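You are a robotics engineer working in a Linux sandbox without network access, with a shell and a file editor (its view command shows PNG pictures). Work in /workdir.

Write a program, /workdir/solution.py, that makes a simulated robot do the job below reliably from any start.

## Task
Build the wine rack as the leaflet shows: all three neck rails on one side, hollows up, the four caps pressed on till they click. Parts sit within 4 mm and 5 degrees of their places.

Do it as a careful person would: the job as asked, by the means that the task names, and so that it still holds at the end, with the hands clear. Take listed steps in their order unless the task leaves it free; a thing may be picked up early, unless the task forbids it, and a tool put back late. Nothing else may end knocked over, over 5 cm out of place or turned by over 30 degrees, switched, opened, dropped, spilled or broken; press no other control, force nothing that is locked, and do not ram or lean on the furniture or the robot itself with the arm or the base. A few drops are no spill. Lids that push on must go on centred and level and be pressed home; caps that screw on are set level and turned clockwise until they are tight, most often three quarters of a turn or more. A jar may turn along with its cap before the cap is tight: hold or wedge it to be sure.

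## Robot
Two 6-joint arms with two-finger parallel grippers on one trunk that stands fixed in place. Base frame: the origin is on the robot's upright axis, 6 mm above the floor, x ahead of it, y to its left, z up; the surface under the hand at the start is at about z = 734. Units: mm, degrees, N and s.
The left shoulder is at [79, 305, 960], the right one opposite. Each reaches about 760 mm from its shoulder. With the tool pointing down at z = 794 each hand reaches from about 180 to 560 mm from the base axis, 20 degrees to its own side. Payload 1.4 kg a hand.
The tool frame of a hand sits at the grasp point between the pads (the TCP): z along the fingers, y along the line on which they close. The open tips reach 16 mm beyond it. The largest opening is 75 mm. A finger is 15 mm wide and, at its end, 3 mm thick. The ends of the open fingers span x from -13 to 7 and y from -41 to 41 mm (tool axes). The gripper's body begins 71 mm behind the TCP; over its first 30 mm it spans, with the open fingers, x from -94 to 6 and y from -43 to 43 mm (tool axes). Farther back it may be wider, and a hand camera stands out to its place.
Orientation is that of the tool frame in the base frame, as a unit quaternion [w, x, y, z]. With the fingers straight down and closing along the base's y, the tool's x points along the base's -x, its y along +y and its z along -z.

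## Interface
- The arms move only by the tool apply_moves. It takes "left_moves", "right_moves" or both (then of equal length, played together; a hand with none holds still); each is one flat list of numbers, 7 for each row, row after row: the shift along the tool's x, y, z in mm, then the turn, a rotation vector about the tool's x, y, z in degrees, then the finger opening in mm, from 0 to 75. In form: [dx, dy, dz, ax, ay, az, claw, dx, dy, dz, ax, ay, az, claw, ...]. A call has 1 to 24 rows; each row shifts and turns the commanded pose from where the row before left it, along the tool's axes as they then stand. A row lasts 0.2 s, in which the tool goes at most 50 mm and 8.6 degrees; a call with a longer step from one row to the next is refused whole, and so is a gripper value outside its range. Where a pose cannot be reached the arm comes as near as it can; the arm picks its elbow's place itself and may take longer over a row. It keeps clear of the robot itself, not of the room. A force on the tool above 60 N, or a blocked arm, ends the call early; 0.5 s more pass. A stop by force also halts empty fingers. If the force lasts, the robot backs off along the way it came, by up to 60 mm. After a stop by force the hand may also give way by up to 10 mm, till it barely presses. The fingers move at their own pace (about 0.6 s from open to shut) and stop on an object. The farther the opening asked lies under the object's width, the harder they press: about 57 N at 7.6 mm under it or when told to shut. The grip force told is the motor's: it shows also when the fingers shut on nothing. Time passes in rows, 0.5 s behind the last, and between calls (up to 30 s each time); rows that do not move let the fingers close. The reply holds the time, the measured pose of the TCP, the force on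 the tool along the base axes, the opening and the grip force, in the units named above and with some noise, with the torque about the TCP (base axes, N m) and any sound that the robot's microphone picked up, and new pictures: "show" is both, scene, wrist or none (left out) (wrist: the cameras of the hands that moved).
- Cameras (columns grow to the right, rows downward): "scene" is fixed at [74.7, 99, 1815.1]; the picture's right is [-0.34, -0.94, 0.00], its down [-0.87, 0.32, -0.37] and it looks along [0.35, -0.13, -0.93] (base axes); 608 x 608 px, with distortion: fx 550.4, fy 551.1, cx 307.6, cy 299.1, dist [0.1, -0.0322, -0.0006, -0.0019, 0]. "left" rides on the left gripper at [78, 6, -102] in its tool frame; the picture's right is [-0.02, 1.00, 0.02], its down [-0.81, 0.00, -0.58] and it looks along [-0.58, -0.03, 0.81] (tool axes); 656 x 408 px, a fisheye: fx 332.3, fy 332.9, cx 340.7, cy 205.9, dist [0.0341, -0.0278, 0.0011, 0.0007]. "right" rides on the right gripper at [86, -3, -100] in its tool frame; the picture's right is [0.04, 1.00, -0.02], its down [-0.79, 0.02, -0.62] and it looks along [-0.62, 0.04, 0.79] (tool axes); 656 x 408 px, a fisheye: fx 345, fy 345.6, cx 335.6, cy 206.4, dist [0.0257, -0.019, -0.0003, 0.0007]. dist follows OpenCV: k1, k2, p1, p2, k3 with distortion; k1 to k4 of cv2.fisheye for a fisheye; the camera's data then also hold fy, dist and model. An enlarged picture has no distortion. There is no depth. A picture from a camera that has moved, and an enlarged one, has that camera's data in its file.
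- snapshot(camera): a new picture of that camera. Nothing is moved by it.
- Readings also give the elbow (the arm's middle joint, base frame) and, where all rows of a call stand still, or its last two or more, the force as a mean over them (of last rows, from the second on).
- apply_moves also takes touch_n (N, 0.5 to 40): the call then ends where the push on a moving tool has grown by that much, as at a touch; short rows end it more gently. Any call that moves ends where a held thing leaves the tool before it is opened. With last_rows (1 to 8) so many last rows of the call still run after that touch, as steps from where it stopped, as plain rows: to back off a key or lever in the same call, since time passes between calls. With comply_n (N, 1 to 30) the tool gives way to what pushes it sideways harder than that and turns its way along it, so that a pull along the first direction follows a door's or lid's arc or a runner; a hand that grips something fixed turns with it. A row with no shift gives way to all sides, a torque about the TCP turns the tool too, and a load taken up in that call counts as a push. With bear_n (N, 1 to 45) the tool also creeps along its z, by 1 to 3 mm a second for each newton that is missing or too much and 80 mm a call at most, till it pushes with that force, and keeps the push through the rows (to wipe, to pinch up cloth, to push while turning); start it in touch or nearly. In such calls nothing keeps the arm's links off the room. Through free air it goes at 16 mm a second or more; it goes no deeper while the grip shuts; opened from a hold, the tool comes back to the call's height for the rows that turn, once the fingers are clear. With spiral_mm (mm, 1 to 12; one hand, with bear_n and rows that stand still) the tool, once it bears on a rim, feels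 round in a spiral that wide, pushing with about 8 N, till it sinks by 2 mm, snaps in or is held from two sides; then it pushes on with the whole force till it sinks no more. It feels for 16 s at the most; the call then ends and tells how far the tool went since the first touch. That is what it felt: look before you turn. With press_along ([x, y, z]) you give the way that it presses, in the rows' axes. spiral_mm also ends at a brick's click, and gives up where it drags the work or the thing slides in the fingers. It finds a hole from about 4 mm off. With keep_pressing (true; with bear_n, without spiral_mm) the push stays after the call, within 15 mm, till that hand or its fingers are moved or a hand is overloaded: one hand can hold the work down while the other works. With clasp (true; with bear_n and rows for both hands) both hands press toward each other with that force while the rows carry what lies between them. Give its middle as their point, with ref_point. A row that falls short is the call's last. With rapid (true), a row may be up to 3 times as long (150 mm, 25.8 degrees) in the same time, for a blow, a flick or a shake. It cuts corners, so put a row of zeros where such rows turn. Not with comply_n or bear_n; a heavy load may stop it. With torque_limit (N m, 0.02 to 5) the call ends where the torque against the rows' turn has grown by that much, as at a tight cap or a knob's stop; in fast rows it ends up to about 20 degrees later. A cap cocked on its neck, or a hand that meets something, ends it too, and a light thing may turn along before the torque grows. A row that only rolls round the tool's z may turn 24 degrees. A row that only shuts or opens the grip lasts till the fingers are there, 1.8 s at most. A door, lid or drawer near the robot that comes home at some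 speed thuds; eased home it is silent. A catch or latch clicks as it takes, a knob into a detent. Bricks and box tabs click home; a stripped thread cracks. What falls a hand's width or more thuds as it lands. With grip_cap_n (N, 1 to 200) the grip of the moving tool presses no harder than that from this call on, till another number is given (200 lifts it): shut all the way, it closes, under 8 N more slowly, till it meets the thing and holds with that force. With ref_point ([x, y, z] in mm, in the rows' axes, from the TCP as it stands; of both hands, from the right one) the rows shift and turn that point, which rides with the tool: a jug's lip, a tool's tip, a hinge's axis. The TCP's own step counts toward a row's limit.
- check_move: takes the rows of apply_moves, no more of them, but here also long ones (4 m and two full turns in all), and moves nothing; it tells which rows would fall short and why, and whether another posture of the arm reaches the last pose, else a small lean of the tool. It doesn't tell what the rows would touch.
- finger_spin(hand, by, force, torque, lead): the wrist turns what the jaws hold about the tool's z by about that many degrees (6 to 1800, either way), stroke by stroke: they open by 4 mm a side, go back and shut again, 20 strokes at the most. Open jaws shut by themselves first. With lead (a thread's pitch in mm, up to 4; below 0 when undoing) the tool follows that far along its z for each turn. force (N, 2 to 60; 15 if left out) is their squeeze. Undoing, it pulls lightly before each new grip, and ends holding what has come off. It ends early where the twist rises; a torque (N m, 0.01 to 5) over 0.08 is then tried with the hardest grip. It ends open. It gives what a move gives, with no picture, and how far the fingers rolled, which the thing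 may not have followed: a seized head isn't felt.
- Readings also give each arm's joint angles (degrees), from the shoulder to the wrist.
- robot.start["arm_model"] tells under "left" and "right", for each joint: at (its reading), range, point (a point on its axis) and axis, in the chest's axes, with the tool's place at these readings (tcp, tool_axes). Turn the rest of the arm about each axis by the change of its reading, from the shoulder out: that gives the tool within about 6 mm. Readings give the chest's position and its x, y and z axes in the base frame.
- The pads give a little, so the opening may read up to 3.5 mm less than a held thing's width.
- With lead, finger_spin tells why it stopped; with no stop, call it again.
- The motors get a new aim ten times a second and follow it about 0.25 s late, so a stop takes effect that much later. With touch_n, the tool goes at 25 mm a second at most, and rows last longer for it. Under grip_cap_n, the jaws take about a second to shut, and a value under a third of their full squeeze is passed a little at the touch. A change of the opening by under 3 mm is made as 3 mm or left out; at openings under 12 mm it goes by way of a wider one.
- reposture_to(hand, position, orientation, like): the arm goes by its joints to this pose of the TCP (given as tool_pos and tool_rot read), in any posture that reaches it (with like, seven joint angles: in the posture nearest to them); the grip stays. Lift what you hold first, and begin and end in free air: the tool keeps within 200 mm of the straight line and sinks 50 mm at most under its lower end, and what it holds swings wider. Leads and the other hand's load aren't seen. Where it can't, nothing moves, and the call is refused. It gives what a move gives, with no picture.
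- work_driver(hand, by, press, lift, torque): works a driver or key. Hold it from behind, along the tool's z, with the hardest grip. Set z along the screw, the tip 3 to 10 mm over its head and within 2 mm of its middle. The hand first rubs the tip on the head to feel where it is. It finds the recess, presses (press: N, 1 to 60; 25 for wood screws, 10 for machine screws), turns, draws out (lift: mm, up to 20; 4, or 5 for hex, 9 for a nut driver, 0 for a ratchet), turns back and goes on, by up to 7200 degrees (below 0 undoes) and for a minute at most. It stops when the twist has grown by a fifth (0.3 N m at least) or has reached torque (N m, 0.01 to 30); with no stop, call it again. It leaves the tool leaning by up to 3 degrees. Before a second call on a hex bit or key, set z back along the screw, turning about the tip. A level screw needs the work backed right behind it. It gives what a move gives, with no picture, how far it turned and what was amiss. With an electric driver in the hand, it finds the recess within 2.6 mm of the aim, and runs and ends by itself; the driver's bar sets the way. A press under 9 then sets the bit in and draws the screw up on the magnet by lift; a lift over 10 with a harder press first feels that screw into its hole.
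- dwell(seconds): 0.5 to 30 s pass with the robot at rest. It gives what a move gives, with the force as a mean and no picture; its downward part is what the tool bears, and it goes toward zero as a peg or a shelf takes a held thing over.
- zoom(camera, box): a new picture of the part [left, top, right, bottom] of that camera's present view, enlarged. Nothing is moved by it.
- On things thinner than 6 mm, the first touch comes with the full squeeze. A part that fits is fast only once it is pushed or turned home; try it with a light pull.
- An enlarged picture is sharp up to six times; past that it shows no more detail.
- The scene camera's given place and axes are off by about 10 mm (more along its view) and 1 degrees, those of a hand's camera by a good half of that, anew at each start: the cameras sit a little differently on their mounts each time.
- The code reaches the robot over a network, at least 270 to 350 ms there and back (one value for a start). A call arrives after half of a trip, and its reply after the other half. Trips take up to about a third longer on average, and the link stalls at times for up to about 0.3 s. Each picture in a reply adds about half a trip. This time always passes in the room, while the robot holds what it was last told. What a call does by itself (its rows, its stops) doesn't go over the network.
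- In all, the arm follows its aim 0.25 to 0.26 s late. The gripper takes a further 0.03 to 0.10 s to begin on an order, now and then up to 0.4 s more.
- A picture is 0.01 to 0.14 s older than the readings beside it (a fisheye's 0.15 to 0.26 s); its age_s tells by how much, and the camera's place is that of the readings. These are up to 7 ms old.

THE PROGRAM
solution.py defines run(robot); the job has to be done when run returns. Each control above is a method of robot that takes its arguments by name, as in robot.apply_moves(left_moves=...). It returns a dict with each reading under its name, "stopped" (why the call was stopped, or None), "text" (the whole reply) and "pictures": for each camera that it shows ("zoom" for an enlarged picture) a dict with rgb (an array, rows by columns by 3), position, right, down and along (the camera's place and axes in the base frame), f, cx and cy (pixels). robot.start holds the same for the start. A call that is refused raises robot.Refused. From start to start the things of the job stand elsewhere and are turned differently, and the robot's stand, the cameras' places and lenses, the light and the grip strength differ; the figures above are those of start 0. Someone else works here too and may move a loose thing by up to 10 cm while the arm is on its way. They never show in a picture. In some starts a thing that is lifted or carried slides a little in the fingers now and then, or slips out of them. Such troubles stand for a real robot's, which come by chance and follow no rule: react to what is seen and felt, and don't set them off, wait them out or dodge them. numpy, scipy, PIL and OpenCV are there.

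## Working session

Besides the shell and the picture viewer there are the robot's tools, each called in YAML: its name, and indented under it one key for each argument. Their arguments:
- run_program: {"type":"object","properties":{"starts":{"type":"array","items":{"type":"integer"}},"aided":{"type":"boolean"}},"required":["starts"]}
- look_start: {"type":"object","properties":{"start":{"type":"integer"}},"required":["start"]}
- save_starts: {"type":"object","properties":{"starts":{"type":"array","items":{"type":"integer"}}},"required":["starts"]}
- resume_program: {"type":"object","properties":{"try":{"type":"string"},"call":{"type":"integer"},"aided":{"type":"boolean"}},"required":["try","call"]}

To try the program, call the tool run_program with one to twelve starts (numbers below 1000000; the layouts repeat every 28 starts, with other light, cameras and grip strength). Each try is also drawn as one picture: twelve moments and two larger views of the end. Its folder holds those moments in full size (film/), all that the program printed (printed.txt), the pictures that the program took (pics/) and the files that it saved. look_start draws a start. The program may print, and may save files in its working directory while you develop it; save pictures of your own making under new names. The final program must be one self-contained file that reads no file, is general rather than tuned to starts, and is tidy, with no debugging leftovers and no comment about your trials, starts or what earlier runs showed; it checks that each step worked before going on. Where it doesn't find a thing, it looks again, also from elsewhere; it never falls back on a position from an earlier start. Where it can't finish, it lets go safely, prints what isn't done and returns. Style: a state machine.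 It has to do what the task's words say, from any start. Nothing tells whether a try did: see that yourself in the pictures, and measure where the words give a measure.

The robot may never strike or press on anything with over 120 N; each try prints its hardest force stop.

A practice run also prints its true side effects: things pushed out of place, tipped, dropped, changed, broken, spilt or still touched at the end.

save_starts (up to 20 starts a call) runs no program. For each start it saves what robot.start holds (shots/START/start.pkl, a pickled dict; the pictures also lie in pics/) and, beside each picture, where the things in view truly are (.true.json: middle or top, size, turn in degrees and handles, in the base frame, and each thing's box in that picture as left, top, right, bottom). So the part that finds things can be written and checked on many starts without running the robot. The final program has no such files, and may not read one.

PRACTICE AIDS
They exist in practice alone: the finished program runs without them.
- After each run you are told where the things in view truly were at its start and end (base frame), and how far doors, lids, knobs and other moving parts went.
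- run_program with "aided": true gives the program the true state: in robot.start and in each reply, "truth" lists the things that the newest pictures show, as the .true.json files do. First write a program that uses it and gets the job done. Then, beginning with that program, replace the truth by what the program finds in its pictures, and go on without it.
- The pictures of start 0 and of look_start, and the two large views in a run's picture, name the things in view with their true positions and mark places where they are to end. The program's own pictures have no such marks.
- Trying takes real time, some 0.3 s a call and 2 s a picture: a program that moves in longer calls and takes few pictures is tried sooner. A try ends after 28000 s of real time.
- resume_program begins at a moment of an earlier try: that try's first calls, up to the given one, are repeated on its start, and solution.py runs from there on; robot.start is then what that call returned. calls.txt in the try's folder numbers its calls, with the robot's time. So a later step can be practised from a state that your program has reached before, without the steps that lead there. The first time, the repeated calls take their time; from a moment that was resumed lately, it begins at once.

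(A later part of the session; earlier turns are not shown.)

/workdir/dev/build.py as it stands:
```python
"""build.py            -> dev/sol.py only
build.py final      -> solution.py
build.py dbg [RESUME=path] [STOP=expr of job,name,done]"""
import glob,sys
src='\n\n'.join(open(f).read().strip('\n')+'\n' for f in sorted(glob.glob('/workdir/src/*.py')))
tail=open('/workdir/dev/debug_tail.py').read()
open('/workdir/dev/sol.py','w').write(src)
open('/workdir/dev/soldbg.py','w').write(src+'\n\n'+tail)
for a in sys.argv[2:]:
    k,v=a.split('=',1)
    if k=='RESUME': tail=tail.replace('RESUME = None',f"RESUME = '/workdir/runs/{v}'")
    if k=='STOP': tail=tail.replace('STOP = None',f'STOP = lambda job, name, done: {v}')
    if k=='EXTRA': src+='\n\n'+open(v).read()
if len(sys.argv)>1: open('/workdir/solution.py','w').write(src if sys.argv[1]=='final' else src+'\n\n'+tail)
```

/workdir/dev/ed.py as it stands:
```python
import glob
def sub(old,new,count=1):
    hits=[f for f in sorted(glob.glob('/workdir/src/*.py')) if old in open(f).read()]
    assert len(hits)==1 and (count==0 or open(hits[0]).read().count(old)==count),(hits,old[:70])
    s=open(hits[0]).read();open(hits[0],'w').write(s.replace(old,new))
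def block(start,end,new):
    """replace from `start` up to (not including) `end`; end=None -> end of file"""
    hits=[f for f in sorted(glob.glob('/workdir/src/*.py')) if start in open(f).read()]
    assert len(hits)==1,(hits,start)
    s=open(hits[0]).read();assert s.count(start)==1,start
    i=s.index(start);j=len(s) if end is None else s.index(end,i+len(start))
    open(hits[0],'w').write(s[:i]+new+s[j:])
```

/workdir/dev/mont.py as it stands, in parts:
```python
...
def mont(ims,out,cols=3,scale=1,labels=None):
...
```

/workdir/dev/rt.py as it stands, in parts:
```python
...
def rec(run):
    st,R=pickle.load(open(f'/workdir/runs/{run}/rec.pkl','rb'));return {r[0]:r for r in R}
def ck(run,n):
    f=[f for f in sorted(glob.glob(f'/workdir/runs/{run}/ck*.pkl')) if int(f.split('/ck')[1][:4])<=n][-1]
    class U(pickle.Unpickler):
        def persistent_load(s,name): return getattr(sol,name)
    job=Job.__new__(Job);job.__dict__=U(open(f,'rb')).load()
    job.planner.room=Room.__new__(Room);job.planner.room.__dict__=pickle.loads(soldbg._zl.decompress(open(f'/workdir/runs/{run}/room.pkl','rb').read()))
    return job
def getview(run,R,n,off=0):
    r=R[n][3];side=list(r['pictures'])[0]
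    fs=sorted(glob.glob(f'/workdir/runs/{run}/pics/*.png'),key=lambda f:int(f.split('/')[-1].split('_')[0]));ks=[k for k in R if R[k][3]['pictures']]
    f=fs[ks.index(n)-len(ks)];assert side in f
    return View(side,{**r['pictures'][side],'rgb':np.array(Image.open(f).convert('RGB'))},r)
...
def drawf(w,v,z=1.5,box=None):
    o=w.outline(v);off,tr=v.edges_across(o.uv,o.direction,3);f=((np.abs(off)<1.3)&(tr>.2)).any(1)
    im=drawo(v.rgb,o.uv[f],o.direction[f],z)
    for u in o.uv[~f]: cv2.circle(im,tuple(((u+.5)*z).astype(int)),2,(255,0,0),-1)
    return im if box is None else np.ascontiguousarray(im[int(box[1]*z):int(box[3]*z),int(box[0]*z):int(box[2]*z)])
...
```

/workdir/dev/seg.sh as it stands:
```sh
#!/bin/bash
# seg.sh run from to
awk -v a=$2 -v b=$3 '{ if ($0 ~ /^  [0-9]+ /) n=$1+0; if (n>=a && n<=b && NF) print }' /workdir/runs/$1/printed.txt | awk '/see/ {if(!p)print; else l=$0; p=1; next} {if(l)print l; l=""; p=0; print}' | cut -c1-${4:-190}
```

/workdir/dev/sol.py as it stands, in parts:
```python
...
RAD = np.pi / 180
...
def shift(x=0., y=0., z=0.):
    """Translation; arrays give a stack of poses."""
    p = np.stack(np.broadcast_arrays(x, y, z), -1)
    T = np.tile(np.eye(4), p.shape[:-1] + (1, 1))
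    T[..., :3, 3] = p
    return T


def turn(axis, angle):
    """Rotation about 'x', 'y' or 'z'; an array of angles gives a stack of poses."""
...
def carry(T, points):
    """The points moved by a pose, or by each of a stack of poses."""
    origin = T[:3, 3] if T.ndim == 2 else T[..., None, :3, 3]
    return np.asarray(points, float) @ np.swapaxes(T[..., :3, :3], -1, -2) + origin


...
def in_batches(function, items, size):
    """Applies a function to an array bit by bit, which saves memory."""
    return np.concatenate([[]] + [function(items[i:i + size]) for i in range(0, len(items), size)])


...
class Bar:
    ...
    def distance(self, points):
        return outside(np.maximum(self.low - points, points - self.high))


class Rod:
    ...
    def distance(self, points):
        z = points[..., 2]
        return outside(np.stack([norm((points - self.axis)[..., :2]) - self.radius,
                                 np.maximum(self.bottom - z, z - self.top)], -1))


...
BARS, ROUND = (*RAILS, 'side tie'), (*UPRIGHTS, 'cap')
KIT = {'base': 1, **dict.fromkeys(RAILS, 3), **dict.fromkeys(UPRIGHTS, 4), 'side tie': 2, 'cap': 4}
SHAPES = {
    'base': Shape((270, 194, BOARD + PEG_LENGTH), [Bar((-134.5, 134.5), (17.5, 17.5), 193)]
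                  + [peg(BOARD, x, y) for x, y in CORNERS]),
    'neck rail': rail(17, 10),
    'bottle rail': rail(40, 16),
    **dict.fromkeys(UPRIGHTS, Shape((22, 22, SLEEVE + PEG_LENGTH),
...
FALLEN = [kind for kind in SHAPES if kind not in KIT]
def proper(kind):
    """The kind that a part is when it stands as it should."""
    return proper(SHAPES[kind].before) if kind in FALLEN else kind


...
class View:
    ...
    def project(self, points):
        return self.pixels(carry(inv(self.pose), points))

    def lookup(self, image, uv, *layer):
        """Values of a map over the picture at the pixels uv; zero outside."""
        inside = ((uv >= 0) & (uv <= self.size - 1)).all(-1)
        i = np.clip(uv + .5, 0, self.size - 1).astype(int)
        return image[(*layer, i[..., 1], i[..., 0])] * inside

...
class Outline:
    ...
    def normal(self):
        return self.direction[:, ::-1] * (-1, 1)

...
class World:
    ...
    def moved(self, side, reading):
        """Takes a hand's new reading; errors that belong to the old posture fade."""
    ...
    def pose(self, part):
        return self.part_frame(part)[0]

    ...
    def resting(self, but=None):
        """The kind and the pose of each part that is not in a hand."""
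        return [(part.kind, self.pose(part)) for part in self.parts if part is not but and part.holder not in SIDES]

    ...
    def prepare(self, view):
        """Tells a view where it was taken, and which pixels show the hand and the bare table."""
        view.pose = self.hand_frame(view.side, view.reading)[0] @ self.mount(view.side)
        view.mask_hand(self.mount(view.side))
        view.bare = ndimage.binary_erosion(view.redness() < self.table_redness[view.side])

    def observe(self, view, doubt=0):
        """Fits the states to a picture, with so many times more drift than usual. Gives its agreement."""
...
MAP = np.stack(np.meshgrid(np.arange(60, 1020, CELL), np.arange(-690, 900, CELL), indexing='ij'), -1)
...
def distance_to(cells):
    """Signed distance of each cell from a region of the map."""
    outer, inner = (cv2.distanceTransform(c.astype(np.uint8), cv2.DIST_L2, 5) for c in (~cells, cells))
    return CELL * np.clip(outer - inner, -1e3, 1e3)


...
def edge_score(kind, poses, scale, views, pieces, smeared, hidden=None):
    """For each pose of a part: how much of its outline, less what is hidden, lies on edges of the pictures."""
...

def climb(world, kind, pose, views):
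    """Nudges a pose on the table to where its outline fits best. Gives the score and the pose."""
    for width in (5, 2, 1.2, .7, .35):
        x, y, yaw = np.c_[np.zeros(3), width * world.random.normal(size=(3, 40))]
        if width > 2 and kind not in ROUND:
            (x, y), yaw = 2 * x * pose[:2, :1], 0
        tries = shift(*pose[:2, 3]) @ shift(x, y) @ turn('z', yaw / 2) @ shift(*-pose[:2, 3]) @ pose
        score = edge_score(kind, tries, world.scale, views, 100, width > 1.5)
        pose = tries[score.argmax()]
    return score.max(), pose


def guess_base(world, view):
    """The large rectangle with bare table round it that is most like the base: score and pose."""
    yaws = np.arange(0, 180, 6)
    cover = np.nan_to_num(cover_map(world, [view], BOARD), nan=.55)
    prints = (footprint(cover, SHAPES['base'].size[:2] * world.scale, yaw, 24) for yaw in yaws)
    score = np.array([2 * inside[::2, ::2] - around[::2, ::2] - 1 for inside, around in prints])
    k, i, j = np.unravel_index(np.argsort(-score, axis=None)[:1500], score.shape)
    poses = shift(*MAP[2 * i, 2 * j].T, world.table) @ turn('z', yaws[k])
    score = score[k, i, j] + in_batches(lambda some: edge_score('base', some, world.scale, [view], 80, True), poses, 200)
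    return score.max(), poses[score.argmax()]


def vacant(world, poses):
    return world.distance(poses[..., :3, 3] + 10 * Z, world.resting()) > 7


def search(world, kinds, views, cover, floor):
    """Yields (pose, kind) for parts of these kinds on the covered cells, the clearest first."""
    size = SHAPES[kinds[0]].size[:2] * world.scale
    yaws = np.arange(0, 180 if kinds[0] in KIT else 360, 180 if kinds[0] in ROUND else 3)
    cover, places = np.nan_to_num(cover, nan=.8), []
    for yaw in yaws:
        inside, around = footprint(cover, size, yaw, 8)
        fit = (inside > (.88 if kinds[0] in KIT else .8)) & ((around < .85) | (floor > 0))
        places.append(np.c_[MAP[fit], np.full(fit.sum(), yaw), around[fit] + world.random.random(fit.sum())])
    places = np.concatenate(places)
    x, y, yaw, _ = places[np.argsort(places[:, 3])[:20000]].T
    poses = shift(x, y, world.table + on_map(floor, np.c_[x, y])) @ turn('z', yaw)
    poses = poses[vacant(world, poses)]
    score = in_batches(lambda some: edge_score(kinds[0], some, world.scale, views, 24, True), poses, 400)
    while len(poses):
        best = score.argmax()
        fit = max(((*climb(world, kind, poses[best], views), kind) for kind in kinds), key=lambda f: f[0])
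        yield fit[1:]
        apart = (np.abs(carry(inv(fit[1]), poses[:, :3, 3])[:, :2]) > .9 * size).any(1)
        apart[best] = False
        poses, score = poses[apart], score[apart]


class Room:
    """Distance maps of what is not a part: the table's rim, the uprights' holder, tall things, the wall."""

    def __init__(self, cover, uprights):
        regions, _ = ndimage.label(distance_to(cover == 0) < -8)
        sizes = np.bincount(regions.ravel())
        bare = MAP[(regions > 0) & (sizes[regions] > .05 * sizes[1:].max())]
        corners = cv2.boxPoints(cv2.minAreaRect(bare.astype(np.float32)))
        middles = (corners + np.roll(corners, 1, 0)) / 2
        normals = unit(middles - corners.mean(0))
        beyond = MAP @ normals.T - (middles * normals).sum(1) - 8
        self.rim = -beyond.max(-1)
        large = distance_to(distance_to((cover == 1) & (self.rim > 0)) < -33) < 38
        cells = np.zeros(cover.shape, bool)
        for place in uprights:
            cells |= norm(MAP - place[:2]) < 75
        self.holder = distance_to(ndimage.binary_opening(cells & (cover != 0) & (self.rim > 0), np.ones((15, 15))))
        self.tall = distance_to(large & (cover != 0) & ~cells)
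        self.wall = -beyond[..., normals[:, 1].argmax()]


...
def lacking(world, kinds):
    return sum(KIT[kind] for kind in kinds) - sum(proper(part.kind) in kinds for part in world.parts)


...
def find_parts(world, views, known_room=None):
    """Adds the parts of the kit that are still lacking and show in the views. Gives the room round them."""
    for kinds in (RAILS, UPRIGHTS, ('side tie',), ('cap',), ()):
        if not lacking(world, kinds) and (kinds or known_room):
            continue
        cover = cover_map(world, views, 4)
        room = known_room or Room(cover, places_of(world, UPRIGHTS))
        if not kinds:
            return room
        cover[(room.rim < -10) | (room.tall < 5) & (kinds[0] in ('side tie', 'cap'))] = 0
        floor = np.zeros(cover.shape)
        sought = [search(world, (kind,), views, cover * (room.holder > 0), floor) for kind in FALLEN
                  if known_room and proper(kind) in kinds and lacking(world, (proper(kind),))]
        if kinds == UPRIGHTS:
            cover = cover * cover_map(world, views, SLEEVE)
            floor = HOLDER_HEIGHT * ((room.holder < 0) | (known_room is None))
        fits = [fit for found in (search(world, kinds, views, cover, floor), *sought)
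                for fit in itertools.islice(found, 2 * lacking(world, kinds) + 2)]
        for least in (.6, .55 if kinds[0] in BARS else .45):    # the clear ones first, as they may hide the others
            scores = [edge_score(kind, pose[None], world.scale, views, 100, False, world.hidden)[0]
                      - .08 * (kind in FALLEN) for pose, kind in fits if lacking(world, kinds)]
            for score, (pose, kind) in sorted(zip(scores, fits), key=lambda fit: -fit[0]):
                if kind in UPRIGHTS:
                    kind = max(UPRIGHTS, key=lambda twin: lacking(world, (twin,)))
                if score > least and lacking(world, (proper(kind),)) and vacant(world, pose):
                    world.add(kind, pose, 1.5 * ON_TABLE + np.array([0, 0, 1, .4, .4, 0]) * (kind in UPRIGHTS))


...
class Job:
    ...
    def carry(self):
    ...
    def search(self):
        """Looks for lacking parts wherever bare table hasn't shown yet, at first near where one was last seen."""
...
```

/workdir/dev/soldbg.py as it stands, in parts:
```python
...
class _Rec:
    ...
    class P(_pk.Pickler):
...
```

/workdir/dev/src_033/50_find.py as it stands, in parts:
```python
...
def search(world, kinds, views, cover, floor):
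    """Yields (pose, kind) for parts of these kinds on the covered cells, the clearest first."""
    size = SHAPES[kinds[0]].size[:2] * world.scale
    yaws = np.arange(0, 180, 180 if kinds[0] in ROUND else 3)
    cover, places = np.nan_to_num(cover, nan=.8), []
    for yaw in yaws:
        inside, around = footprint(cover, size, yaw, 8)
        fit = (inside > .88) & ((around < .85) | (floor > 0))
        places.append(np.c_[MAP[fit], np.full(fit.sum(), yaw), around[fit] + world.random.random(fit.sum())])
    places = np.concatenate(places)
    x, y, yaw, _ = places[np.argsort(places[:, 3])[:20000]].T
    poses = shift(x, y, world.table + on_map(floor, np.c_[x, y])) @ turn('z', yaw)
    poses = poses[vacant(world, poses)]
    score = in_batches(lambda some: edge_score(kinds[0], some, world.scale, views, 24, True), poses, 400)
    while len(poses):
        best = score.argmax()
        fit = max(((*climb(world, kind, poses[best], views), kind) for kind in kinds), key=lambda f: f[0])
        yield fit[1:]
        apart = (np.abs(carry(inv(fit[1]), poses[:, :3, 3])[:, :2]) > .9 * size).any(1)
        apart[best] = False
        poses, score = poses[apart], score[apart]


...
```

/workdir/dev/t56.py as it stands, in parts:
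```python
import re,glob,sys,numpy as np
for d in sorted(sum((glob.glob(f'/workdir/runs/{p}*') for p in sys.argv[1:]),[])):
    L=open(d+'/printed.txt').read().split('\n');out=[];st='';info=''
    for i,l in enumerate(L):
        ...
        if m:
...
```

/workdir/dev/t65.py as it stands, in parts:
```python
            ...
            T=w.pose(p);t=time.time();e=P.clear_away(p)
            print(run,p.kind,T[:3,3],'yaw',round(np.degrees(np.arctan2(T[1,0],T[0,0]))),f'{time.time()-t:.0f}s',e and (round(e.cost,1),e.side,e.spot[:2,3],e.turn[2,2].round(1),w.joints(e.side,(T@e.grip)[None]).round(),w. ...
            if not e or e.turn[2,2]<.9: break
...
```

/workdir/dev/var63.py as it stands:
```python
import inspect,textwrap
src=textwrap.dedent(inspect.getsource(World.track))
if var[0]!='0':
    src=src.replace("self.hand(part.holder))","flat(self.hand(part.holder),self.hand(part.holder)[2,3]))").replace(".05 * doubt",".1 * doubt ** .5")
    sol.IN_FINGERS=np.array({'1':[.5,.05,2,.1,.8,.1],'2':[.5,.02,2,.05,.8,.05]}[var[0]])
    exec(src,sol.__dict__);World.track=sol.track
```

View /workdir/v/a.png

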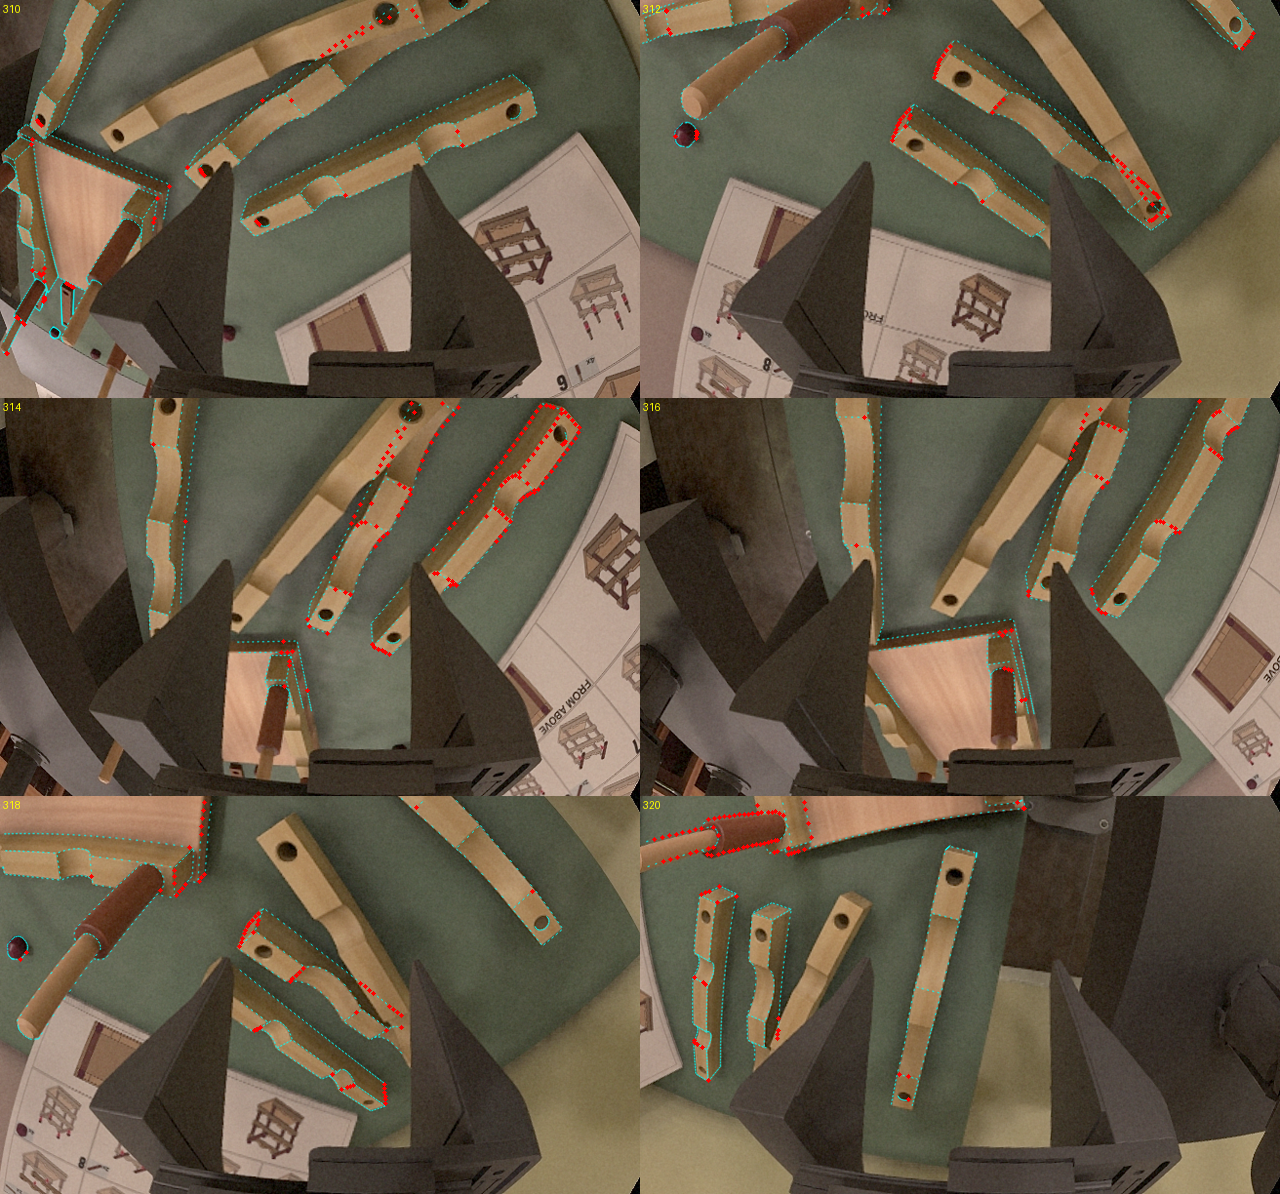

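```bash
cd /workdir/dev; cat > e1.py <<'E'
from ed import *
sub("""    yaws = np.arange(0, 180 if kinds[0] in KIT else 360, 180 if kinds[0] in ROUND else 3)
    cover, places = np.nan_to_num(cover, nan=.8), []
    for yaw in yaws:
""","""    cover, places = np.nan_to_num(cover, nan=.8), []
    for yaw in range(0, 180, 180 if kinds[0] in ROUND else 3):
""")
sub("(inside > (.88 if kinds[0] in KIT else .8))","(inside > .88)")
sub('''class Room:
''','''def search_dropped(world, kind, views, cells):
    """Yields the best (pose, kind) for a part that lies over some of these cells, level or aslant on other things."""
    random, things, (length, _, height) = world.random, world.resting(), SHAPES[kind].size * world.scale
    spine = np.outer(np.linspace(-.42, .42, 7), length * X) + height / 2 * Z

    def possible(poses):
        for view in views:
            poses = poses[~view.lookup(view.bare & view.open, view.project(carry(poses, spine))).any(1)]
        return poses[world.distance(carry(poses, spine), things).min(1) > -4]

    def scores(poses, pieces, smeared):
        return in_batches(lambda some: edge_score(kind, some, world.scale, views, pieces, smeared), poses, 300)

    def guesses(aslant):
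        (x, y), (near, far) = random.choice(cells, 30000).T, aslant * np.maximum(0, random.uniform(-25, 52, (2, 30000)))
        yaw, roll, along = random.uniform((0, -35, -.4), (360, 35, .4), (30000, 3)).T
        return possible(shift(x, y, world.table + (near + far) / 2) @ turn('z', yaw) @ shift(along * length)
                        @ turn('y', (near - far) / length / RAD) @ turn('x', aslant * roll))

    for aslant in (0, 1)[:1 + (length > 100)] if len(cells) else ():
        poses = np.concatenate([guesses(aslant) for _ in range(4)])[:12000]
        poses = poses[np.argsort(-scores(poses, 24, True))]
        for width, kept in zip(np.geomspace(5, .3, 14), np.geomspace(40, 1, 14).astype(int)) if len(poses) else ():
            steps = random.normal(size=(6, 400 // kept, 1)) * width * np.sign(np.arange(400 // kept))[:, None]
            x, y, yaw, z, pitch, roll = np.concatenate([steps[:3], aslant * steps[3:]])
            tries = (poses[:kept] @ shift(1.5 * x, y / 2, z / 2 + height / 2) @ turn('z', 60 * yaw / length)
                     @ turn('y', 60 * pitch / length) @ turn('x', 2 * roll) @ shift(z=-height / 2))
            score = scores(tries.reshape(-1, 4, 4), 80, width > 1.3).reshape(len(tries), -1)
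            order = np.argsort(-score.max(0))
            poses = tries[score.argmax(0)[order], order]
        yield from ((pose, kind) for pose in poses[:1])


class Room:
''')
sub("""        sought = [search(world, (kind,), views, cover * (room.holder > 0), floor) for kind in FALLEN
                  if known_room and proper(kind) in kinds and lacking(world, (proper(kind),))]
""","""        cells = MAP[(distance_to(cover == 1) < -4) & (room.holder > 0) & (room.tall > 0) & (room.rim > 0)]
        sought = [search_dropped(world, kind, views, cells) for kind in (*BARS, *FALLEN)
                  if known_room and proper(kind) in kinds and lacking(world, (proper(kind),))]
""")
E
python e1.py; python build.py; cat > t64.py <<'E'
# t64.py run:call ... : redo searches offline from the recorded views
from rt import *
import sys,time
es=sol.edge_score
def spy(kind,poses,*a):
    s=es(kind,poses,*a)
    if len(a)==5 and s[0]>.35: log[f'{kind} {(poses[0][:3,3]-(0,0,w.table)).round()} up{np.degrees(np.arccos(poses[0][2,2].clip(0,1))):.0f}']=s[0]
    return s
sol.edge_score=spy
ims=[]
for a in sys.argv[1:]:
    run,c=a.split(':');run=run.replace('_','_start');c=int(c);R=rec(run);j=ck(run,c);w=j.world;P=j.planner;V=[];print('==',a)
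    for n in [n for n in R if n>c and R[n][3]['pictures']][:10]:
        v=getview(run,R,n);w.moved(v.side,v.reading);w.prepare(v);w.observe(v);V.append(v)
        if len(V)>1:
            t=time.time();log={};find_parts(w,V,P.room);print(' ',n,lacking(w,KIT),f'{time.time()-t:.0f}s','; '.join(f'{k} {s:.2f}' for k,s in sorted(log.items(),key=lambda x:-x[1])[:3]))
            if not lacking(w,KIT): break
    p=w.parts[-1];print('  ->',p.kind,w.pose(p)[:3,3]);ims.append(drawf(w,V[-1],420/V[-1].size[0]))
mont(ims,'/workdir/v/a.png',3,1,list(range(len(ims))))
E
(python t64.py 037_214:306 033_201:631 036_199:57 036_199:153 035_208:54 037_214:288 > o1.txt 2>&1 &  python t64.py 036_206:56 036_206:147 036_211:81 036_213:60 037_221:198 036_199:123 037_210:120 037_218:148 > o2.txt 2>&1; wait); cat o1.txt o2.txt | cut -c1-200
```

```text
== 037_214:306
Traceback (most recent call last):
  File "/workdir/dev/t64.py", line 16, in <module>
    t=time.time();log={};find_parts(w,V,P.room);print(' ',n,lacking(w,KIT),f'{time.time()-t:.0f}s','; '.join(f'{k} {s:.2f}' for k,s in sorted(log.items(),key=lambda x:-x[1])[:3]))
                         ~~~~~~~~~~^^^^^^^^^^^^
  File "/workdir/dev/sol.py", line 1103, in find_parts
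    for fit in itertools.islice(found, 2 * lacking(world, kinds) + 2)]
               ~~~~~~~~~~~~~~~~^^^^^^^^^^^^^^^^^^^^^^^^^^^^^^^^^^^^^^
  File "/workdir/dev/sol.py", line 1016, in search_dropped
    score = scores(tries.reshape(-1, 4, 4), 80, width > 1.3).reshape(len(tries), -1)
            ~~~~~~^^^^^^^^^^^^^^^^^^^^^^^^^^^^^^^^^^^^^^^^^^
  File "/workdir/dev/sol.py", line 1000, in scores
    return in_batches(lambda some: edge_score(kind, some, world.scale, views, pieces, smeared), poses, 300)
  File "/workdir/dev/sol.py", line 102, in in_batches
    return np.concatenate([[]] + [function(items[i:i + size]) for i in range(0, len(items), size)])
                                  ~~~~~~~~^^^^^^^^^^^^^^^^^^^
  File "/workdir/dev/sol.py", line 1000, in <lambda>
    return in_batches(lambda some: edge_score(kind, some, world.scale, views, pieces, smeared), poses, 300)
                                   ~~~~~~~~~~^^^^^^^^^^^^^^^^^^^^^^^^^^^^^^^^^^^^^^^^^^^^^^^^^
  File "/workdir/dev/t64.py", line 6, in spy
    s=es(kind,poses,*a)
  File "/workdir/dev/sol.py", line 934, in edge_score
    found += (weight * view.edge_support(uv, direction, smeared)).sum(1)
                       ~~~~~~~~~~~~~~~~~^^^^^^^^^^^^^^^^^^^^^^^^
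  File "/workdir/dev/sol.py", line 479, in edge_support
    return self.lookup(self.edge_maps[smeared], uv, layer) / 255
                       ~~~~~~~~~~~~~~^^^^^^^^^
TypeError: tuple indices must be integers or slices, not numpy.bool
== 036_206:56
Traceback (most recent call last):
  File "/workdir/dev/t64.py", line 16, in <module>
    t=time.time();log={};find_parts(w,V,P.room);print(' ',n,lacking(w,KIT),f'{time.time()-t:.0f}s','; '.join(f'{k} {s:.2f}' for k,s in sorted(log.items(),key=lambda x:-x[1])[:3]))
                         ~~~~~~~~~~^^^^^^^^^^^^
  File "/workdir/dev/sol.py", line 1103, in find_parts
    for fit in itertools.islice(found, 2 * lacking(world, kinds) + 2)]
               ~~~~~~~~~~~~~~~~^^^^^^^^^^^^^^^^^^^^^^^^^^^^^^^^^^^^^^
  File "/workdir/dev/sol.py", line 1016, in search_dropped
    score = scores(tries.reshape(-1, 4, 4), 80, width > 1.3).reshape(len(tries), -1)
            ~~~~~~^^^^^^^^^^^^^^^^^^^^^^^^^^^^^^^^^^^^^^^^^^
  File "/workdir/dev/sol.py", line 1000, in scores
    return in_batches(lambda some: edge_score(kind, some, world.scale, views, pieces, smeared), poses, 300)
  File "/workdir/dev/sol.py", line 102, in in_batches
    return np.concatenate([[]] + [function(items[i:i + size]) for i in range(0, len(items), size)])
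                                  ~~~~~~~~^^^^^^^^^^^^^^^^^^^
  File "/workdir/dev/sol.py", line 1000, in <lambda>
    return in_batches(lambda some: edge_score(kind, some, world.scale, views, pieces, smeared), poses, 300)
                                   ~~~~~~~~~~^^^^^^^^^^^^^^^^^^^^^^^^^^^^^^^^^^^^^^^^^^^^^^^^^
  File "/workdir/dev/t64.py", line 6, in spy
    s=es(kind,poses,*a)
  File "/workdir/dev/sol.py", line 934, in edge_score
    found += (weight * view.edge_support(uv, direction, smeared)).sum(1)
                       ~~~~~~~~~~~~~~~~~^^^^^^^^^^^^^^^^^^^^^^^^
  File "/workdir/dev/sol.py", line 479, in edge_support
    return self.lookup(self.edge_maps[smeared], uv, layer) / 255
                       ~~~~~~~~~~~~~~^^^^^^^^^
TypeError: tuple indices must be integers or slices, not numpy.bool
```

```bash
cd /workdir/dev; sed -i 's/self.edge_maps\[smeared\]/self.edge_maps[int(smeared)]/' ../src/30_view.py; python build.py; cat > t64.sh <<'E'
(python t64.py 037_214:306 033_201:631 036_199:57 036_199:153 035_208:54 037_214:288 > o1.txt 2>&1 &  python t64.py 036_206:56 036_206:147 036_211:81 036_213:60 037_221:198 036_199:123 037_210:120 037_218:148 > o2.txt 2>&1; wait); cat o1.txt o2.txt | tr -s ' ' | cut -c1-180
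E
bash t64.sh
```

```text
== 037_214:306
 312 0 7s upturned neck rail [397. 403. 13.] up9 0.77; neck rail [401. 410. 25.] up3 0.63; upturned neck rail [406. 417. 0.] up0 0.58
 -> upturned neck rail [397.26 402.65 745.45]
== 033_201:631
 637 0 6s fallen bottle rail [480. 540. 0.] up0 0.82; fallen bottle rail [480. 539. 0.] up0 0.81; upturned bottle rail [471. 551. 18.] up90 0.74
 -> fallen bottle rail [480.14 539.52 749.29]
== 036_199:57
 70 0 6s fallen bottle rail [230. -28. 1.] up0 0.85; fallen bottle rail [231. -27. 0.] up0 0.85; upturned bottle rail [224. -26. -2.] up22 0.51
 -> fallen bottle rail [230.45 -27.93 733.99]
== 036_199:153
 166 0 3s upper upright [516. -85. 8.] up0 0.71; upper upright [ 520. -275. 8.] up0 0.68; fallen lower upright [335. -40. 0.] up0 0.68
 -> fallen lower upright [334.85 -39.58 732.9 ]
== 035_208:54
 61 0 2s fallen lower upright [412. -66. 6.] up5 0.71; fallen lower upright [410. -65. 0.] up0 0.64; lower upright [ 507. -225. 8.] up0 0.60
 -> fallen lower upright [411.76 -65.57 739.66]
== 037_214:288
 293 0 6s neck rail [370. 420. 0.] up0 0.83; neck rail [371. 420. -0.] up1 0.82; upturned neck rail [370. 418. -1.] up1 0.76
 -> neck rail [370.12 419.89 732.5 ]
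== 036_206:56
 63 0 1s fallen cap [ 287. -439. 0.] up0 0.87; cap [ 288. -440. 0.] up0 0.63
 -> fallen cap [ 287.23 -439.02 733.76]
== 036_206:147
 160 0 2s fallen lower upright [265. 117. 0.] up0 0.78; fallen lower upright [271. 113. 0.] up35 0.76; upper upright [ 398. -182. 8.] up0 0.69
 -> fallen lower upright [265.48 116.53 734.03]
== 036_211:81
 87 0 3s fallen lower upright [ 424. -363. 0.] up0 0.78; upper upright [ 471. -165. 8.] up0 0.74; lower upright [ 466. -172. 8.] up0 0.57
 -> fallen lower upright [ 423.71 -363.31 734.59]
== 036_213:60
 70 0 1s fallen cap [206. -46. 0.] up0 0.81; cap [204. -48. 0.] up0 0.47; cap [452. 656. 0.] up0 0.36
 -> fallen cap [205.51 -46.38 737.34]
== 037_221:198
 204 0 7s bottle rail [407. 354. 0.] up0 0.83; upturned bottle rail [406. 353. 0.] up0 0.66; fallen bottle rail [910. 221. 2.] up23 0.56
 -> bottle rail [406.79 353.94 740.16]
== 036_199:123
 137 0 5s side tie [302. 66. 1.] up4 0.82; side tie [301. 67. 0.] up0 0.81; side tie [302. 67. 0.] up0 0.81
 -> side tie [302.39 66.09 733.69]
== 037_210:120
 127 0 1s cap [258. 374. 0.] up0 0.80; fallen cap [258. 373. 0.] up0 0.74; cap [461. 45. 0.] up0 0.47
 -> cap [257.86 373.97 742.05]
== 037_218:148
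 164 0 1s cap [ 680. -215. 0.] up0 0.88; fallen cap [ 678. -213. 0.] up0 0.73
 -> cap [ 679.94 -215.21 735.25]
```

```bash
cd /workdir/dev; cat > e1.py <<'E'
from ed import *
block('def climb(','def guess_base(','''def edge_scores(world, kind, poses, views, pieces, smeared=True):
    return in_batches(lambda some: edge_score(kind, some, world.scale, views, pieces, smeared), poses, 300)


def climb(world, kind, poses, views, aslant=False):
    """Nudges poses ever less to where their outlines fit best, dropping the poorer ones. Gives the best score and pose."""
    (length, _, height), rounds, count = SHAPES[kind].size, 5 + len(poses) // 4, 40 + 10 * len(poses)
    for width, kept in zip(np.geomspace(5, .35, rounds), np.geomspace(len(poses), 1, rounds).astype(int)):
        steps = np.hstack([np.zeros((6, 1, kept)), width * world.random.normal(size=(6, count // kept, kept))])
        (x, y, yaw), (z, pitch, roll) = steps[:3], aslant * steps[3:]
        if kind not in ROUND:   # some tries go far lengthwise, where the outline tells least
            far = world.random.random(x.shape) < width / 8
            x, (y, z, yaw, pitch, roll) = x * (1 + 2 * far), np.array([y, z, yaw, pitch, roll]) * ~far
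        tries = (poses[:kept] @ shift(x, y, z + height / 2) @ turn('z', yaw * 100 / max(length, 40)) @ turn('y', pitch / 2)
                 @ turn('x', 2 * roll * (proper(kind) in BARS)) @ shift(z=-height / 2))
        score = edge_scores(world, kind, tries.reshape(-1, 4, 4), views, 100, width > 1.5).reshape(len(tries), -1)
        order = np.argsort(-score.max(0))
        poses = tries[score.argmax(0)[order], order]
    return score.max(), poses[0]


''')
sub("in_batches(lambda some: edge_score('base', some, world.scale, [view], 80, True), poses, 200)","edge_scores(world, 'base', poses, [view], 80)")
sub("in_batches(lambda some: edge_score(kinds[0], some, world.scale, views, 24, True), poses, 400)","edge_scores(world, kinds[0], poses, views, 24)")
sub("climb(world, kind, poses[best], views)","climb(world, kind, poses[[best]], views)")
block('def search_dropped(','class Room:','''def search_dropped(world, kinds, views, cells):
    """Yields (pose, kind) for a part that lies over these cells on one of its sides, level or aslant on other things."""
    def guesses(kind, aslant, n=30000):
        length, _, height = SHAPES[kind].size * world.scale
        spine = np.outer(np.linspace(-.42, .42, 7), length * X) + height / 2 * Z
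        near, far = aslant * np.maximum(0, world.random.uniform(-25, 52, (2, n)))
        yaw, roll, along = world.random.uniform((0, -35, -.4), (360, 35, .4), (n, 3)).T
        poses = (shift(*world.random.choice(cells, n).T, world.table + (near + far) / 2) @ turn('z', yaw)
                 @ shift(along * length) @ turn('y', (near - far) / length / RAD)
                 @ turn('x', aslant * roll * (proper(kind) in BARS)))
        for view in views:
            poses = poses[~view.lookup(view.bare & view.open, view.project(carry(poses, spine))).any(1)]
        return poses[world.distance(carry(poses, spine), world.resting()).min(1) > -4][:3000]

    for aslant in (False, True)[:1 + (proper(kinds[0]) != 'cap')]:
        seeds = []
        for kind in kinds:
            poses = np.concatenate([guesses(kind, aslant) for _ in range(4)])
            for pieces, kept in ((24, 600), (100, 40)):
                poses = poses[np.argsort(-edge_scores(world, kind, poses, views, pieces))[:kept]]
            if len(poses):
                seeds.append(climb(world, kind, poses, views, aslant)[1])
        for kind in kinds if seeds else ():     # one side may be mistaken for another
            yield climb(world, kind, np.array(4 * seeds), views, aslant)[1], kind


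''')
sub("""        sought = [search_dropped(world, kind, views, cells) for kind in (*BARS, *FALLEN)
                  if known_room and proper(kind) in kinds and lacking(world, (proper(kind),))]
""","""        sought = [search_dropped(world, [form for form in (*BARS, *FALLEN) if proper(form) == kind], views, cells)
                  for kind in kinds if known_room and len(cells) and lacking(world, (kind,))]
""")
sub("- .08 * (kind in FALLEN) for pose","- .08 * (kind in FALLEN) - .04 * lies_aslant(pose) for pose")
sub("def vacant(","""def lies_aslant(pose):
    return pose[2, 2] < 1 - 1e-9


def vacant(""")
E
python e1.py; python build.py; python t64.py 037_214:306 037_214:310 037_214:312 037_214:314 037_214:316 037_214:318 037_214:342 037_214:346 | tr -s ' ' | cut -c1-180
```

```text
== 037_214:306
 312 0 7s neck rail [403. 412. 16.] up9 0.76; upturned neck rail [407. 417. 0.] up0 0.60; neck rail [402. 408. 0.] up0 0.54
 -> neck rail [402.72 411.87 748.75]
== 037_214:310
 314 0 7s neck rail [401. 411. 17.] up8 0.79; upturned neck rail [362. 338. 0.] up0 0.63; neck rail [353. 323. 0.] up0 0.57
 -> neck rail [401.44 411.02 749.5 ]
== 037_214:312
 316 0 7s neck rail [402. 411. 17.] up7 0.77; neck rail [403. 404. 0.] up0 0.54; upturned neck rail [402. 405. 0.] up0 0.54
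 -> neck rail [401.98 410.55 749.12]
== 037_214:314
 318 0 7s neck rail [402. 411. 16.] up7 0.80; neck rail [404. 405. 0.] up0 0.59; neck rail [403. 404. 0.] up0 0.57
 -> neck rail [402.23 410.77 748.94]
== 037_214:316
 320 0 7s neck rail [402. 411. 16.] up7 0.81; neck rail [407. 409. 0.] up0 0.67; neck rail [406. 409. 0.] up0 0.66
 -> neck rail [402.28 411.1 748.61]
== 037_214:318
 323 0 8s neck rail [402. 411. 18.] up8 0.79; neck rail [407. 408. 0.] up0 0.52; neck rail [405. 406. 0.] up0 0.51
 -> neck rail [401.9 411.09 750.73]
== 037_214:342
 346 0 7s neck rail [403. 411. 16.] up8 0.81; upturned neck rail [360. 333. 0.] up0 0.46; fallen neck rail [885. 183. 0.] up0 0.38
 -> neck rail [402.73 411.23 748.61]
== 037_214:346
 350 0 8s neck rail [402. 410. 18.] up7 0.83; upturned neck rail [402. 408. 0.] up0 0.58; neck rail [403. 411. 0.] up0 0.50
 -> neck rail [401.86 410.44 750.35]
```

```bash
cd /workdir/dev; for p in 024 025 028 032 033; do python t56.py $p | cut -c1-100 | grep -B1 "CA#\|GR#" | grep -v "^--" | tr -s ' ' | tr '\n' ';'; echo; done; cat t63.py; bash seg.sh 037_start219 229 262 130 | grep -v "^  2.. l3"
```

```text
114; CA#569 tilt 25 neck ra 0.35 [ 7.1 -0.3 -1.8 0.1 -0. -0.3]; CA#581 tilt 25 neck ra 0.40 [ 6.6 -0.7 -1.7 0.1 -0.2 -0.5]; CA#586 tilt 25 neck ra 0.38 [12. -0.9 -3.7 -0.2 -0.8 -0.6]; CA#606 tilt 25 neck ra 0.32 [ 4.7 -1.2 -1.6 -0.5 -0.6 -0.7]; CA#616 tilt 25 neck ra 0.41 [16.3 -0.8 -4.4 -0.7 -0.8 -0.4]; CA#621 tilt 25 neck ra 0.44 [ 3.8 -0.4 -1. -0.4 -0.1 -0.1]; CA#626 tilt 25 neck ra 0.39 [ 8. -0.2 -1.7 0.1 -0.4 -0.2]; CA#631 tilt 25 neck ra 0.47 [13.9 0.3 -3.4 -0. -0.3 0. ];122; GR#42 tilt 40 neck ra 0.93 [ 1.2 -0.3 -7.2 -0.3 3.6 0. ];125; GR#111 tilt 10 neck ra 0.94 [ 2.3 0. -9.4 0. -0.2 -0.2]; CA#354 tilt 5 l bottle 0.97 [ 0.1 -0.2 -5. -0.1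 -0. -0.2];
144; GR#103 tilt 30 cap 0.95 [ 2.7 -2.1 2.4 -0. -0.1 0. ]; GR#127 tilt 40 cap 0.81 [ 5.5 -2. 4.4 1.7 5. -0. ]; IN#581 tilt 35 side ti 0.79 [ 5.3 0.1 0.3 0. -0.2 0.1]; CA#638 tilt 20 cap 0.95 [ 0.2 0.2 0.7 -3.1 -4. 0. ];154; CA#159 tilt -15 bottle 0.96 [ 0.8 -0.5 -3.8 -0.6 -2.3 0.6]; CA#187 tilt -15 bottle 0.85 [ 2.6 -0.1 2.3 -0.2 -5.1 0.1]; CA#403 tilt 5 l bottle 0.97 [-1.5 0. -8.5 -0.3 0.1 -0.2];163; GR#41 tilt 10 cap 0.82 [ 1.3 2.3 -0.3 4.1 -2.3 0. ]; CA#601 tilt 30 bottle 0.98 [-1. 0.2 -3.6 -0.2 3.5 0.3];166; CA#322 tilt 5 l neck ra 0.90 [-0. 0. -4.6 0. -0.1 -0.1];
185; GR#629 tilt -35 cap 0.10 [ 1. 5.6 -1.2 1.2 -0.2 -0. ]; GR#655 tilt -35 cap 0.10 [-0.4 -0.2 -9.5 22.3 -3.9 0.1];192; CA#327 tilt 15 neck ra 0.57 [ 1.5 0.6 -6. -0.1 -4.9 -0.6];
196; GR#668 tilt -25 cap 0.86 [ 0.9 3. -3.9 6.2 -1.6 0. ];203; GR#819 tilt 20 cap 0.76 [ 2.3 4.2 -2.5 3. -1.6 0. ];204; CA#76 tilt 0 l neck ra 0.99 [ 2.6 -0. -15.1 -0.1 -0.1 -0.1];205; CA#125 tilt 5 l neck ra 0.99 [ 0.4 -0. -3.8 -0. -0.3 0. ];
201; CA#356 tilt 15 neck ra 0.67 [ 1.6 1.2 -6.8 2.7 -0.1 0. ]; CA#384 tilt 5 l bottle 0.83 [-3.6 1. -0. 0.9 1.6 -0.3]; IN#387 tilt 5 l bottle 0.78 [-3.1 1.3 2.2 1.9 1.6 -0.2]; CA#398 tilt 5 l bottle 0.86 [-3.7 0.9 1.9 0.2 2.2 -0.5]; IN#400 tilt 5 l bottle 0.89 [-6.3 0.1 2.7 -1. 9.8 -1.7]; CA#447 tilt 5 l bottle 0.88 [-0.5 0. -4.4 -0.1 -0. -0. ];213; CA#157 tilt -5 neck ra 0.89 [ 0.3 0.3 -7.4 0.5 -0.5 0. ]; GR#324 tilt 5 l bottle 0.79 [ 0.9 0.1 -4.8 -0.8 -1.2 0.1];
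# replay of the in-hand looks of errands; prints error vs seat at the last look. usage: t63.py VARIANT run:call ... | run
from rt import *
import sys,re
var=sys.argv[1]
exec(open('var63.py').read())
def replay(run,R,n0,f,verbose):
    j=Job.__new__(Job);j.__dict__=raw(f);w=j.world;e=j.errand;side,part=e.side,e.part
    if e.spot is not None or (part.kind not in RAILS and not verbose and 'all' not in var): return
    n=n0+1;held=False;out=[]
    while n in R:
        _,_,kw,r=R[n]
        for s in SIDES: w.moved(s,read_pose(r,s))
        m=kw.get(side+'_moves')
        if m:
            if m[6]==0 and not held:
                held=True;down=w.hand(side)
                w.attach(part,side,inv(squared(part.kind,inv(w.pose(part))@down)));w.loosen(part,np.array([1,.3,1,.5,1,.5]),down)
            elif m[6]>0 and held: break
            if r['pictures']:
                v=getview(run,R,n);w.prepare(v);j.view=lambda s:v
                rk=w.agreement(v)[j.base][0]>150;sh=w.track(v,[part,j.base] if rk else [part])
                err=untwist(inv(j.goal())@w.pose(part));out.append(sh[0])
                if verbose: print('  ',n,sh.round(2),w.x[part.states].round(1),err[:3].round(1) if abs(err[2])<8 else '')
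        n+=1
    return err,out
for a in sys.argv[2:]:
    run,_,c=a.partition(':');R=rec(run)
    if c:
        n0,f=[x for x in cks(run,'grasp') if x[0]<=int(c)][-1];print(a);replay(run,R,n0,f,True)
    else:
        E=[replay(run,R,n0,f,False) for n0,f in cks(run,'grasp')];E=[e for e in E if e and abs(e[0][2])<8]
        print(a,'x',np.round([e[0][0] for e in E],1),'minshare',np.round([min(e[1]) for e in E],2))
  229 l4 gap23.2 F[0.6 -0.2 -2.9] goal[-349.8 108.9 -9.6 0.1 -0.0 169.2] 
  230 l2 gap23.2 F[-0.0 0.1 -2.5] goal[-349.8 108.9 -9.6 0.1 -0.0 169.2] 
    see base(0,0.80)[0.2 -0.1 0.2 0.0 0.0 0.0] bottle rail(361,0.83)[0.5 -0.0 -0.1 0.0 -0.2 -0.1] low: s1.0804
CARRY #230 done 1 t771 
  231 l17 gap23.2 F[-6.0 -0.6 -1.0] goal[-213.0 156.5 66.1 1.2 -3.4 148.2] 
  232 l17 gap23.2 F[3.6 -1.7 -1.0] goal[-51.1 102.2 141.9 6.5 -12.0 61.0] 
  233 l17 gap23.2 F[-1.6 2.3 -0.5] goal[0.1 -2.5 73.0 0.1 -0.2 -0.1] 
  234 l2 gap23.2 F[-1.9 2.5 -0.9] goal[0.1 -2.5 73.1 0.1 -0.2 -0.1] 
    see base(612,0.99)[0.4 0.3 0.2 -0.1 0.0 -0.3] bottle rail(335,0.98)[-0.1 -0.0 -1.9 0.0 0.1 0.1] low: s1.0803
INSERT #234 done 1 t787 
  236 l2 gap23.2 F[-0.1 -0.5 0.1] goal[1.1 0.2 66.5 0.1 -0.1 0.2] 
    see base(614,0.94)[1.3 -1.7 -0.1 -0.0 -0.0 0.2] bottle rail(335,0.93)[0.0 0.0 -0.0 0.0 0.0 0.0] low: s1.0803
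  239 l5 gap23.2 F[4.0 -5.6 10.1] goal[-2.2 0.6 61.6 0.1 0.1 -0.2] 
TROUBLE the bottle rail does not go on ['insert']
Trouble: the bottle rail does not go on.
RECOVER #240 done 1 t798 
  242 r3 gap43.5 F[0.6 -2.2 1.7] 
  243 l5 gap23.2 F[0.5 -0.5 -2.6] goal[-2.4 0.1 70.8 0.3 0.1 -0.4] 
  244 l2 gap23.2 F[0.6 -0.4 -2.6] goal[-2.5 0.2 70.8 0.3 0.1 -0.4] 
    see base(611,0.95)[-0.2 0.5 -0.1 0.0 0.0 -0.1] bottle rail(357,0.93)[0.0 0.0 -0.0 0.0 -0.0 0.0] low: s1.0803
CARRY #244 done 1 t806 
  245 l5 gap23.2 F[-2.7 3.1 -0.9] goal[0.5 1.0 73.0 0.4 -0.3 -0.4] 
  246 l2 gap23.2 F[-1.9 2.6 -1.0] goal[0.5 1.0 73.0 0.4 -0.3 -0.4] 
    see base(595,0.94)[-0.2 0.9 -0.1 0.0 0.0 -0.1] bottle rail(357,0.98)[-0.0 0.0 0.0 0.0 0.0 0.0] low: s1.0803
INSERT #246 done 1 t810 
  249 l2 gap23.2 F[0.4 -0.6 0.1] goal[-0.8 -0.3 66.3 -0.3 0.0 0.2] 
    see base(617,0.92)[0.6 -1.3 0.0 -0.0 0.0 0.2] bottle rail(335,0.93)[-0.0 0.0 0.0 0.0 -0.0 0.0] low: s1.0802
  252 l6 gap23.2 F[3.9 -6.2 11.8] goal[-4.1 0.9 61.6 0.2 0.1 -0.2] 
TROUBLE the bottle rail does not go on ['insert']
Trouble: the bottle rail does not go on.
RECOVER #253 done 1 t823 
  255 r3 gap43.5 F[0.6 -2.3 1.7] 
  256 l5 gap23.2 F[0.3 -0.1 -2.2] goal[-4.0 -0.6 71.0 0.2 -0.0 -0.3] 
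  257 l2 gap23.2 F[0.3 0.0 -2.3] goal[-4.0 -0.5 71.0 0.2 -0.0 -0.3] 
    see base(610,0.94)[-0.7 0.9 0.2 -0.0 0.0 -0.1] bottle rail(356,0.98)[0.1 0.0 -0.1 0.0 -0.1 0.0] low: s1.0802
CARRY #257 done 1 t831 
  258 l5 gap23.2 F[-2.5 3.6 -0.7] goal[1.3 -0.7 73.0 0.3 -0.3 -0.1] 
  259 l2 gap23.2 F[-2.1 3.1 -1.0] goal[1.3 -0.7 73.0 0.3 -0.3 -0.2] 
    see base(595,0.94)[0.2 0.5 -0.2 0.0 -0.0 -0.1] bottle rail(356,0.98)[0.0 0.0 -0.1 0.0 0.0 -0.0] low: s1.0802
INSERT #259 done 1 t836 
  262 l2 gap23.2 F[-0.4 -0.3 0.0] goal[-0.1 -1.0 65.9 -0.4 0.1 0.1] 
    see base(620,0.93)[0.9 -1.3 -0.1 0.0 -0.0 0.3] bottle rail(356,0.93)[-0.1 0.0 0.0 0.0 0.1 0.0] low: s1.0802
```

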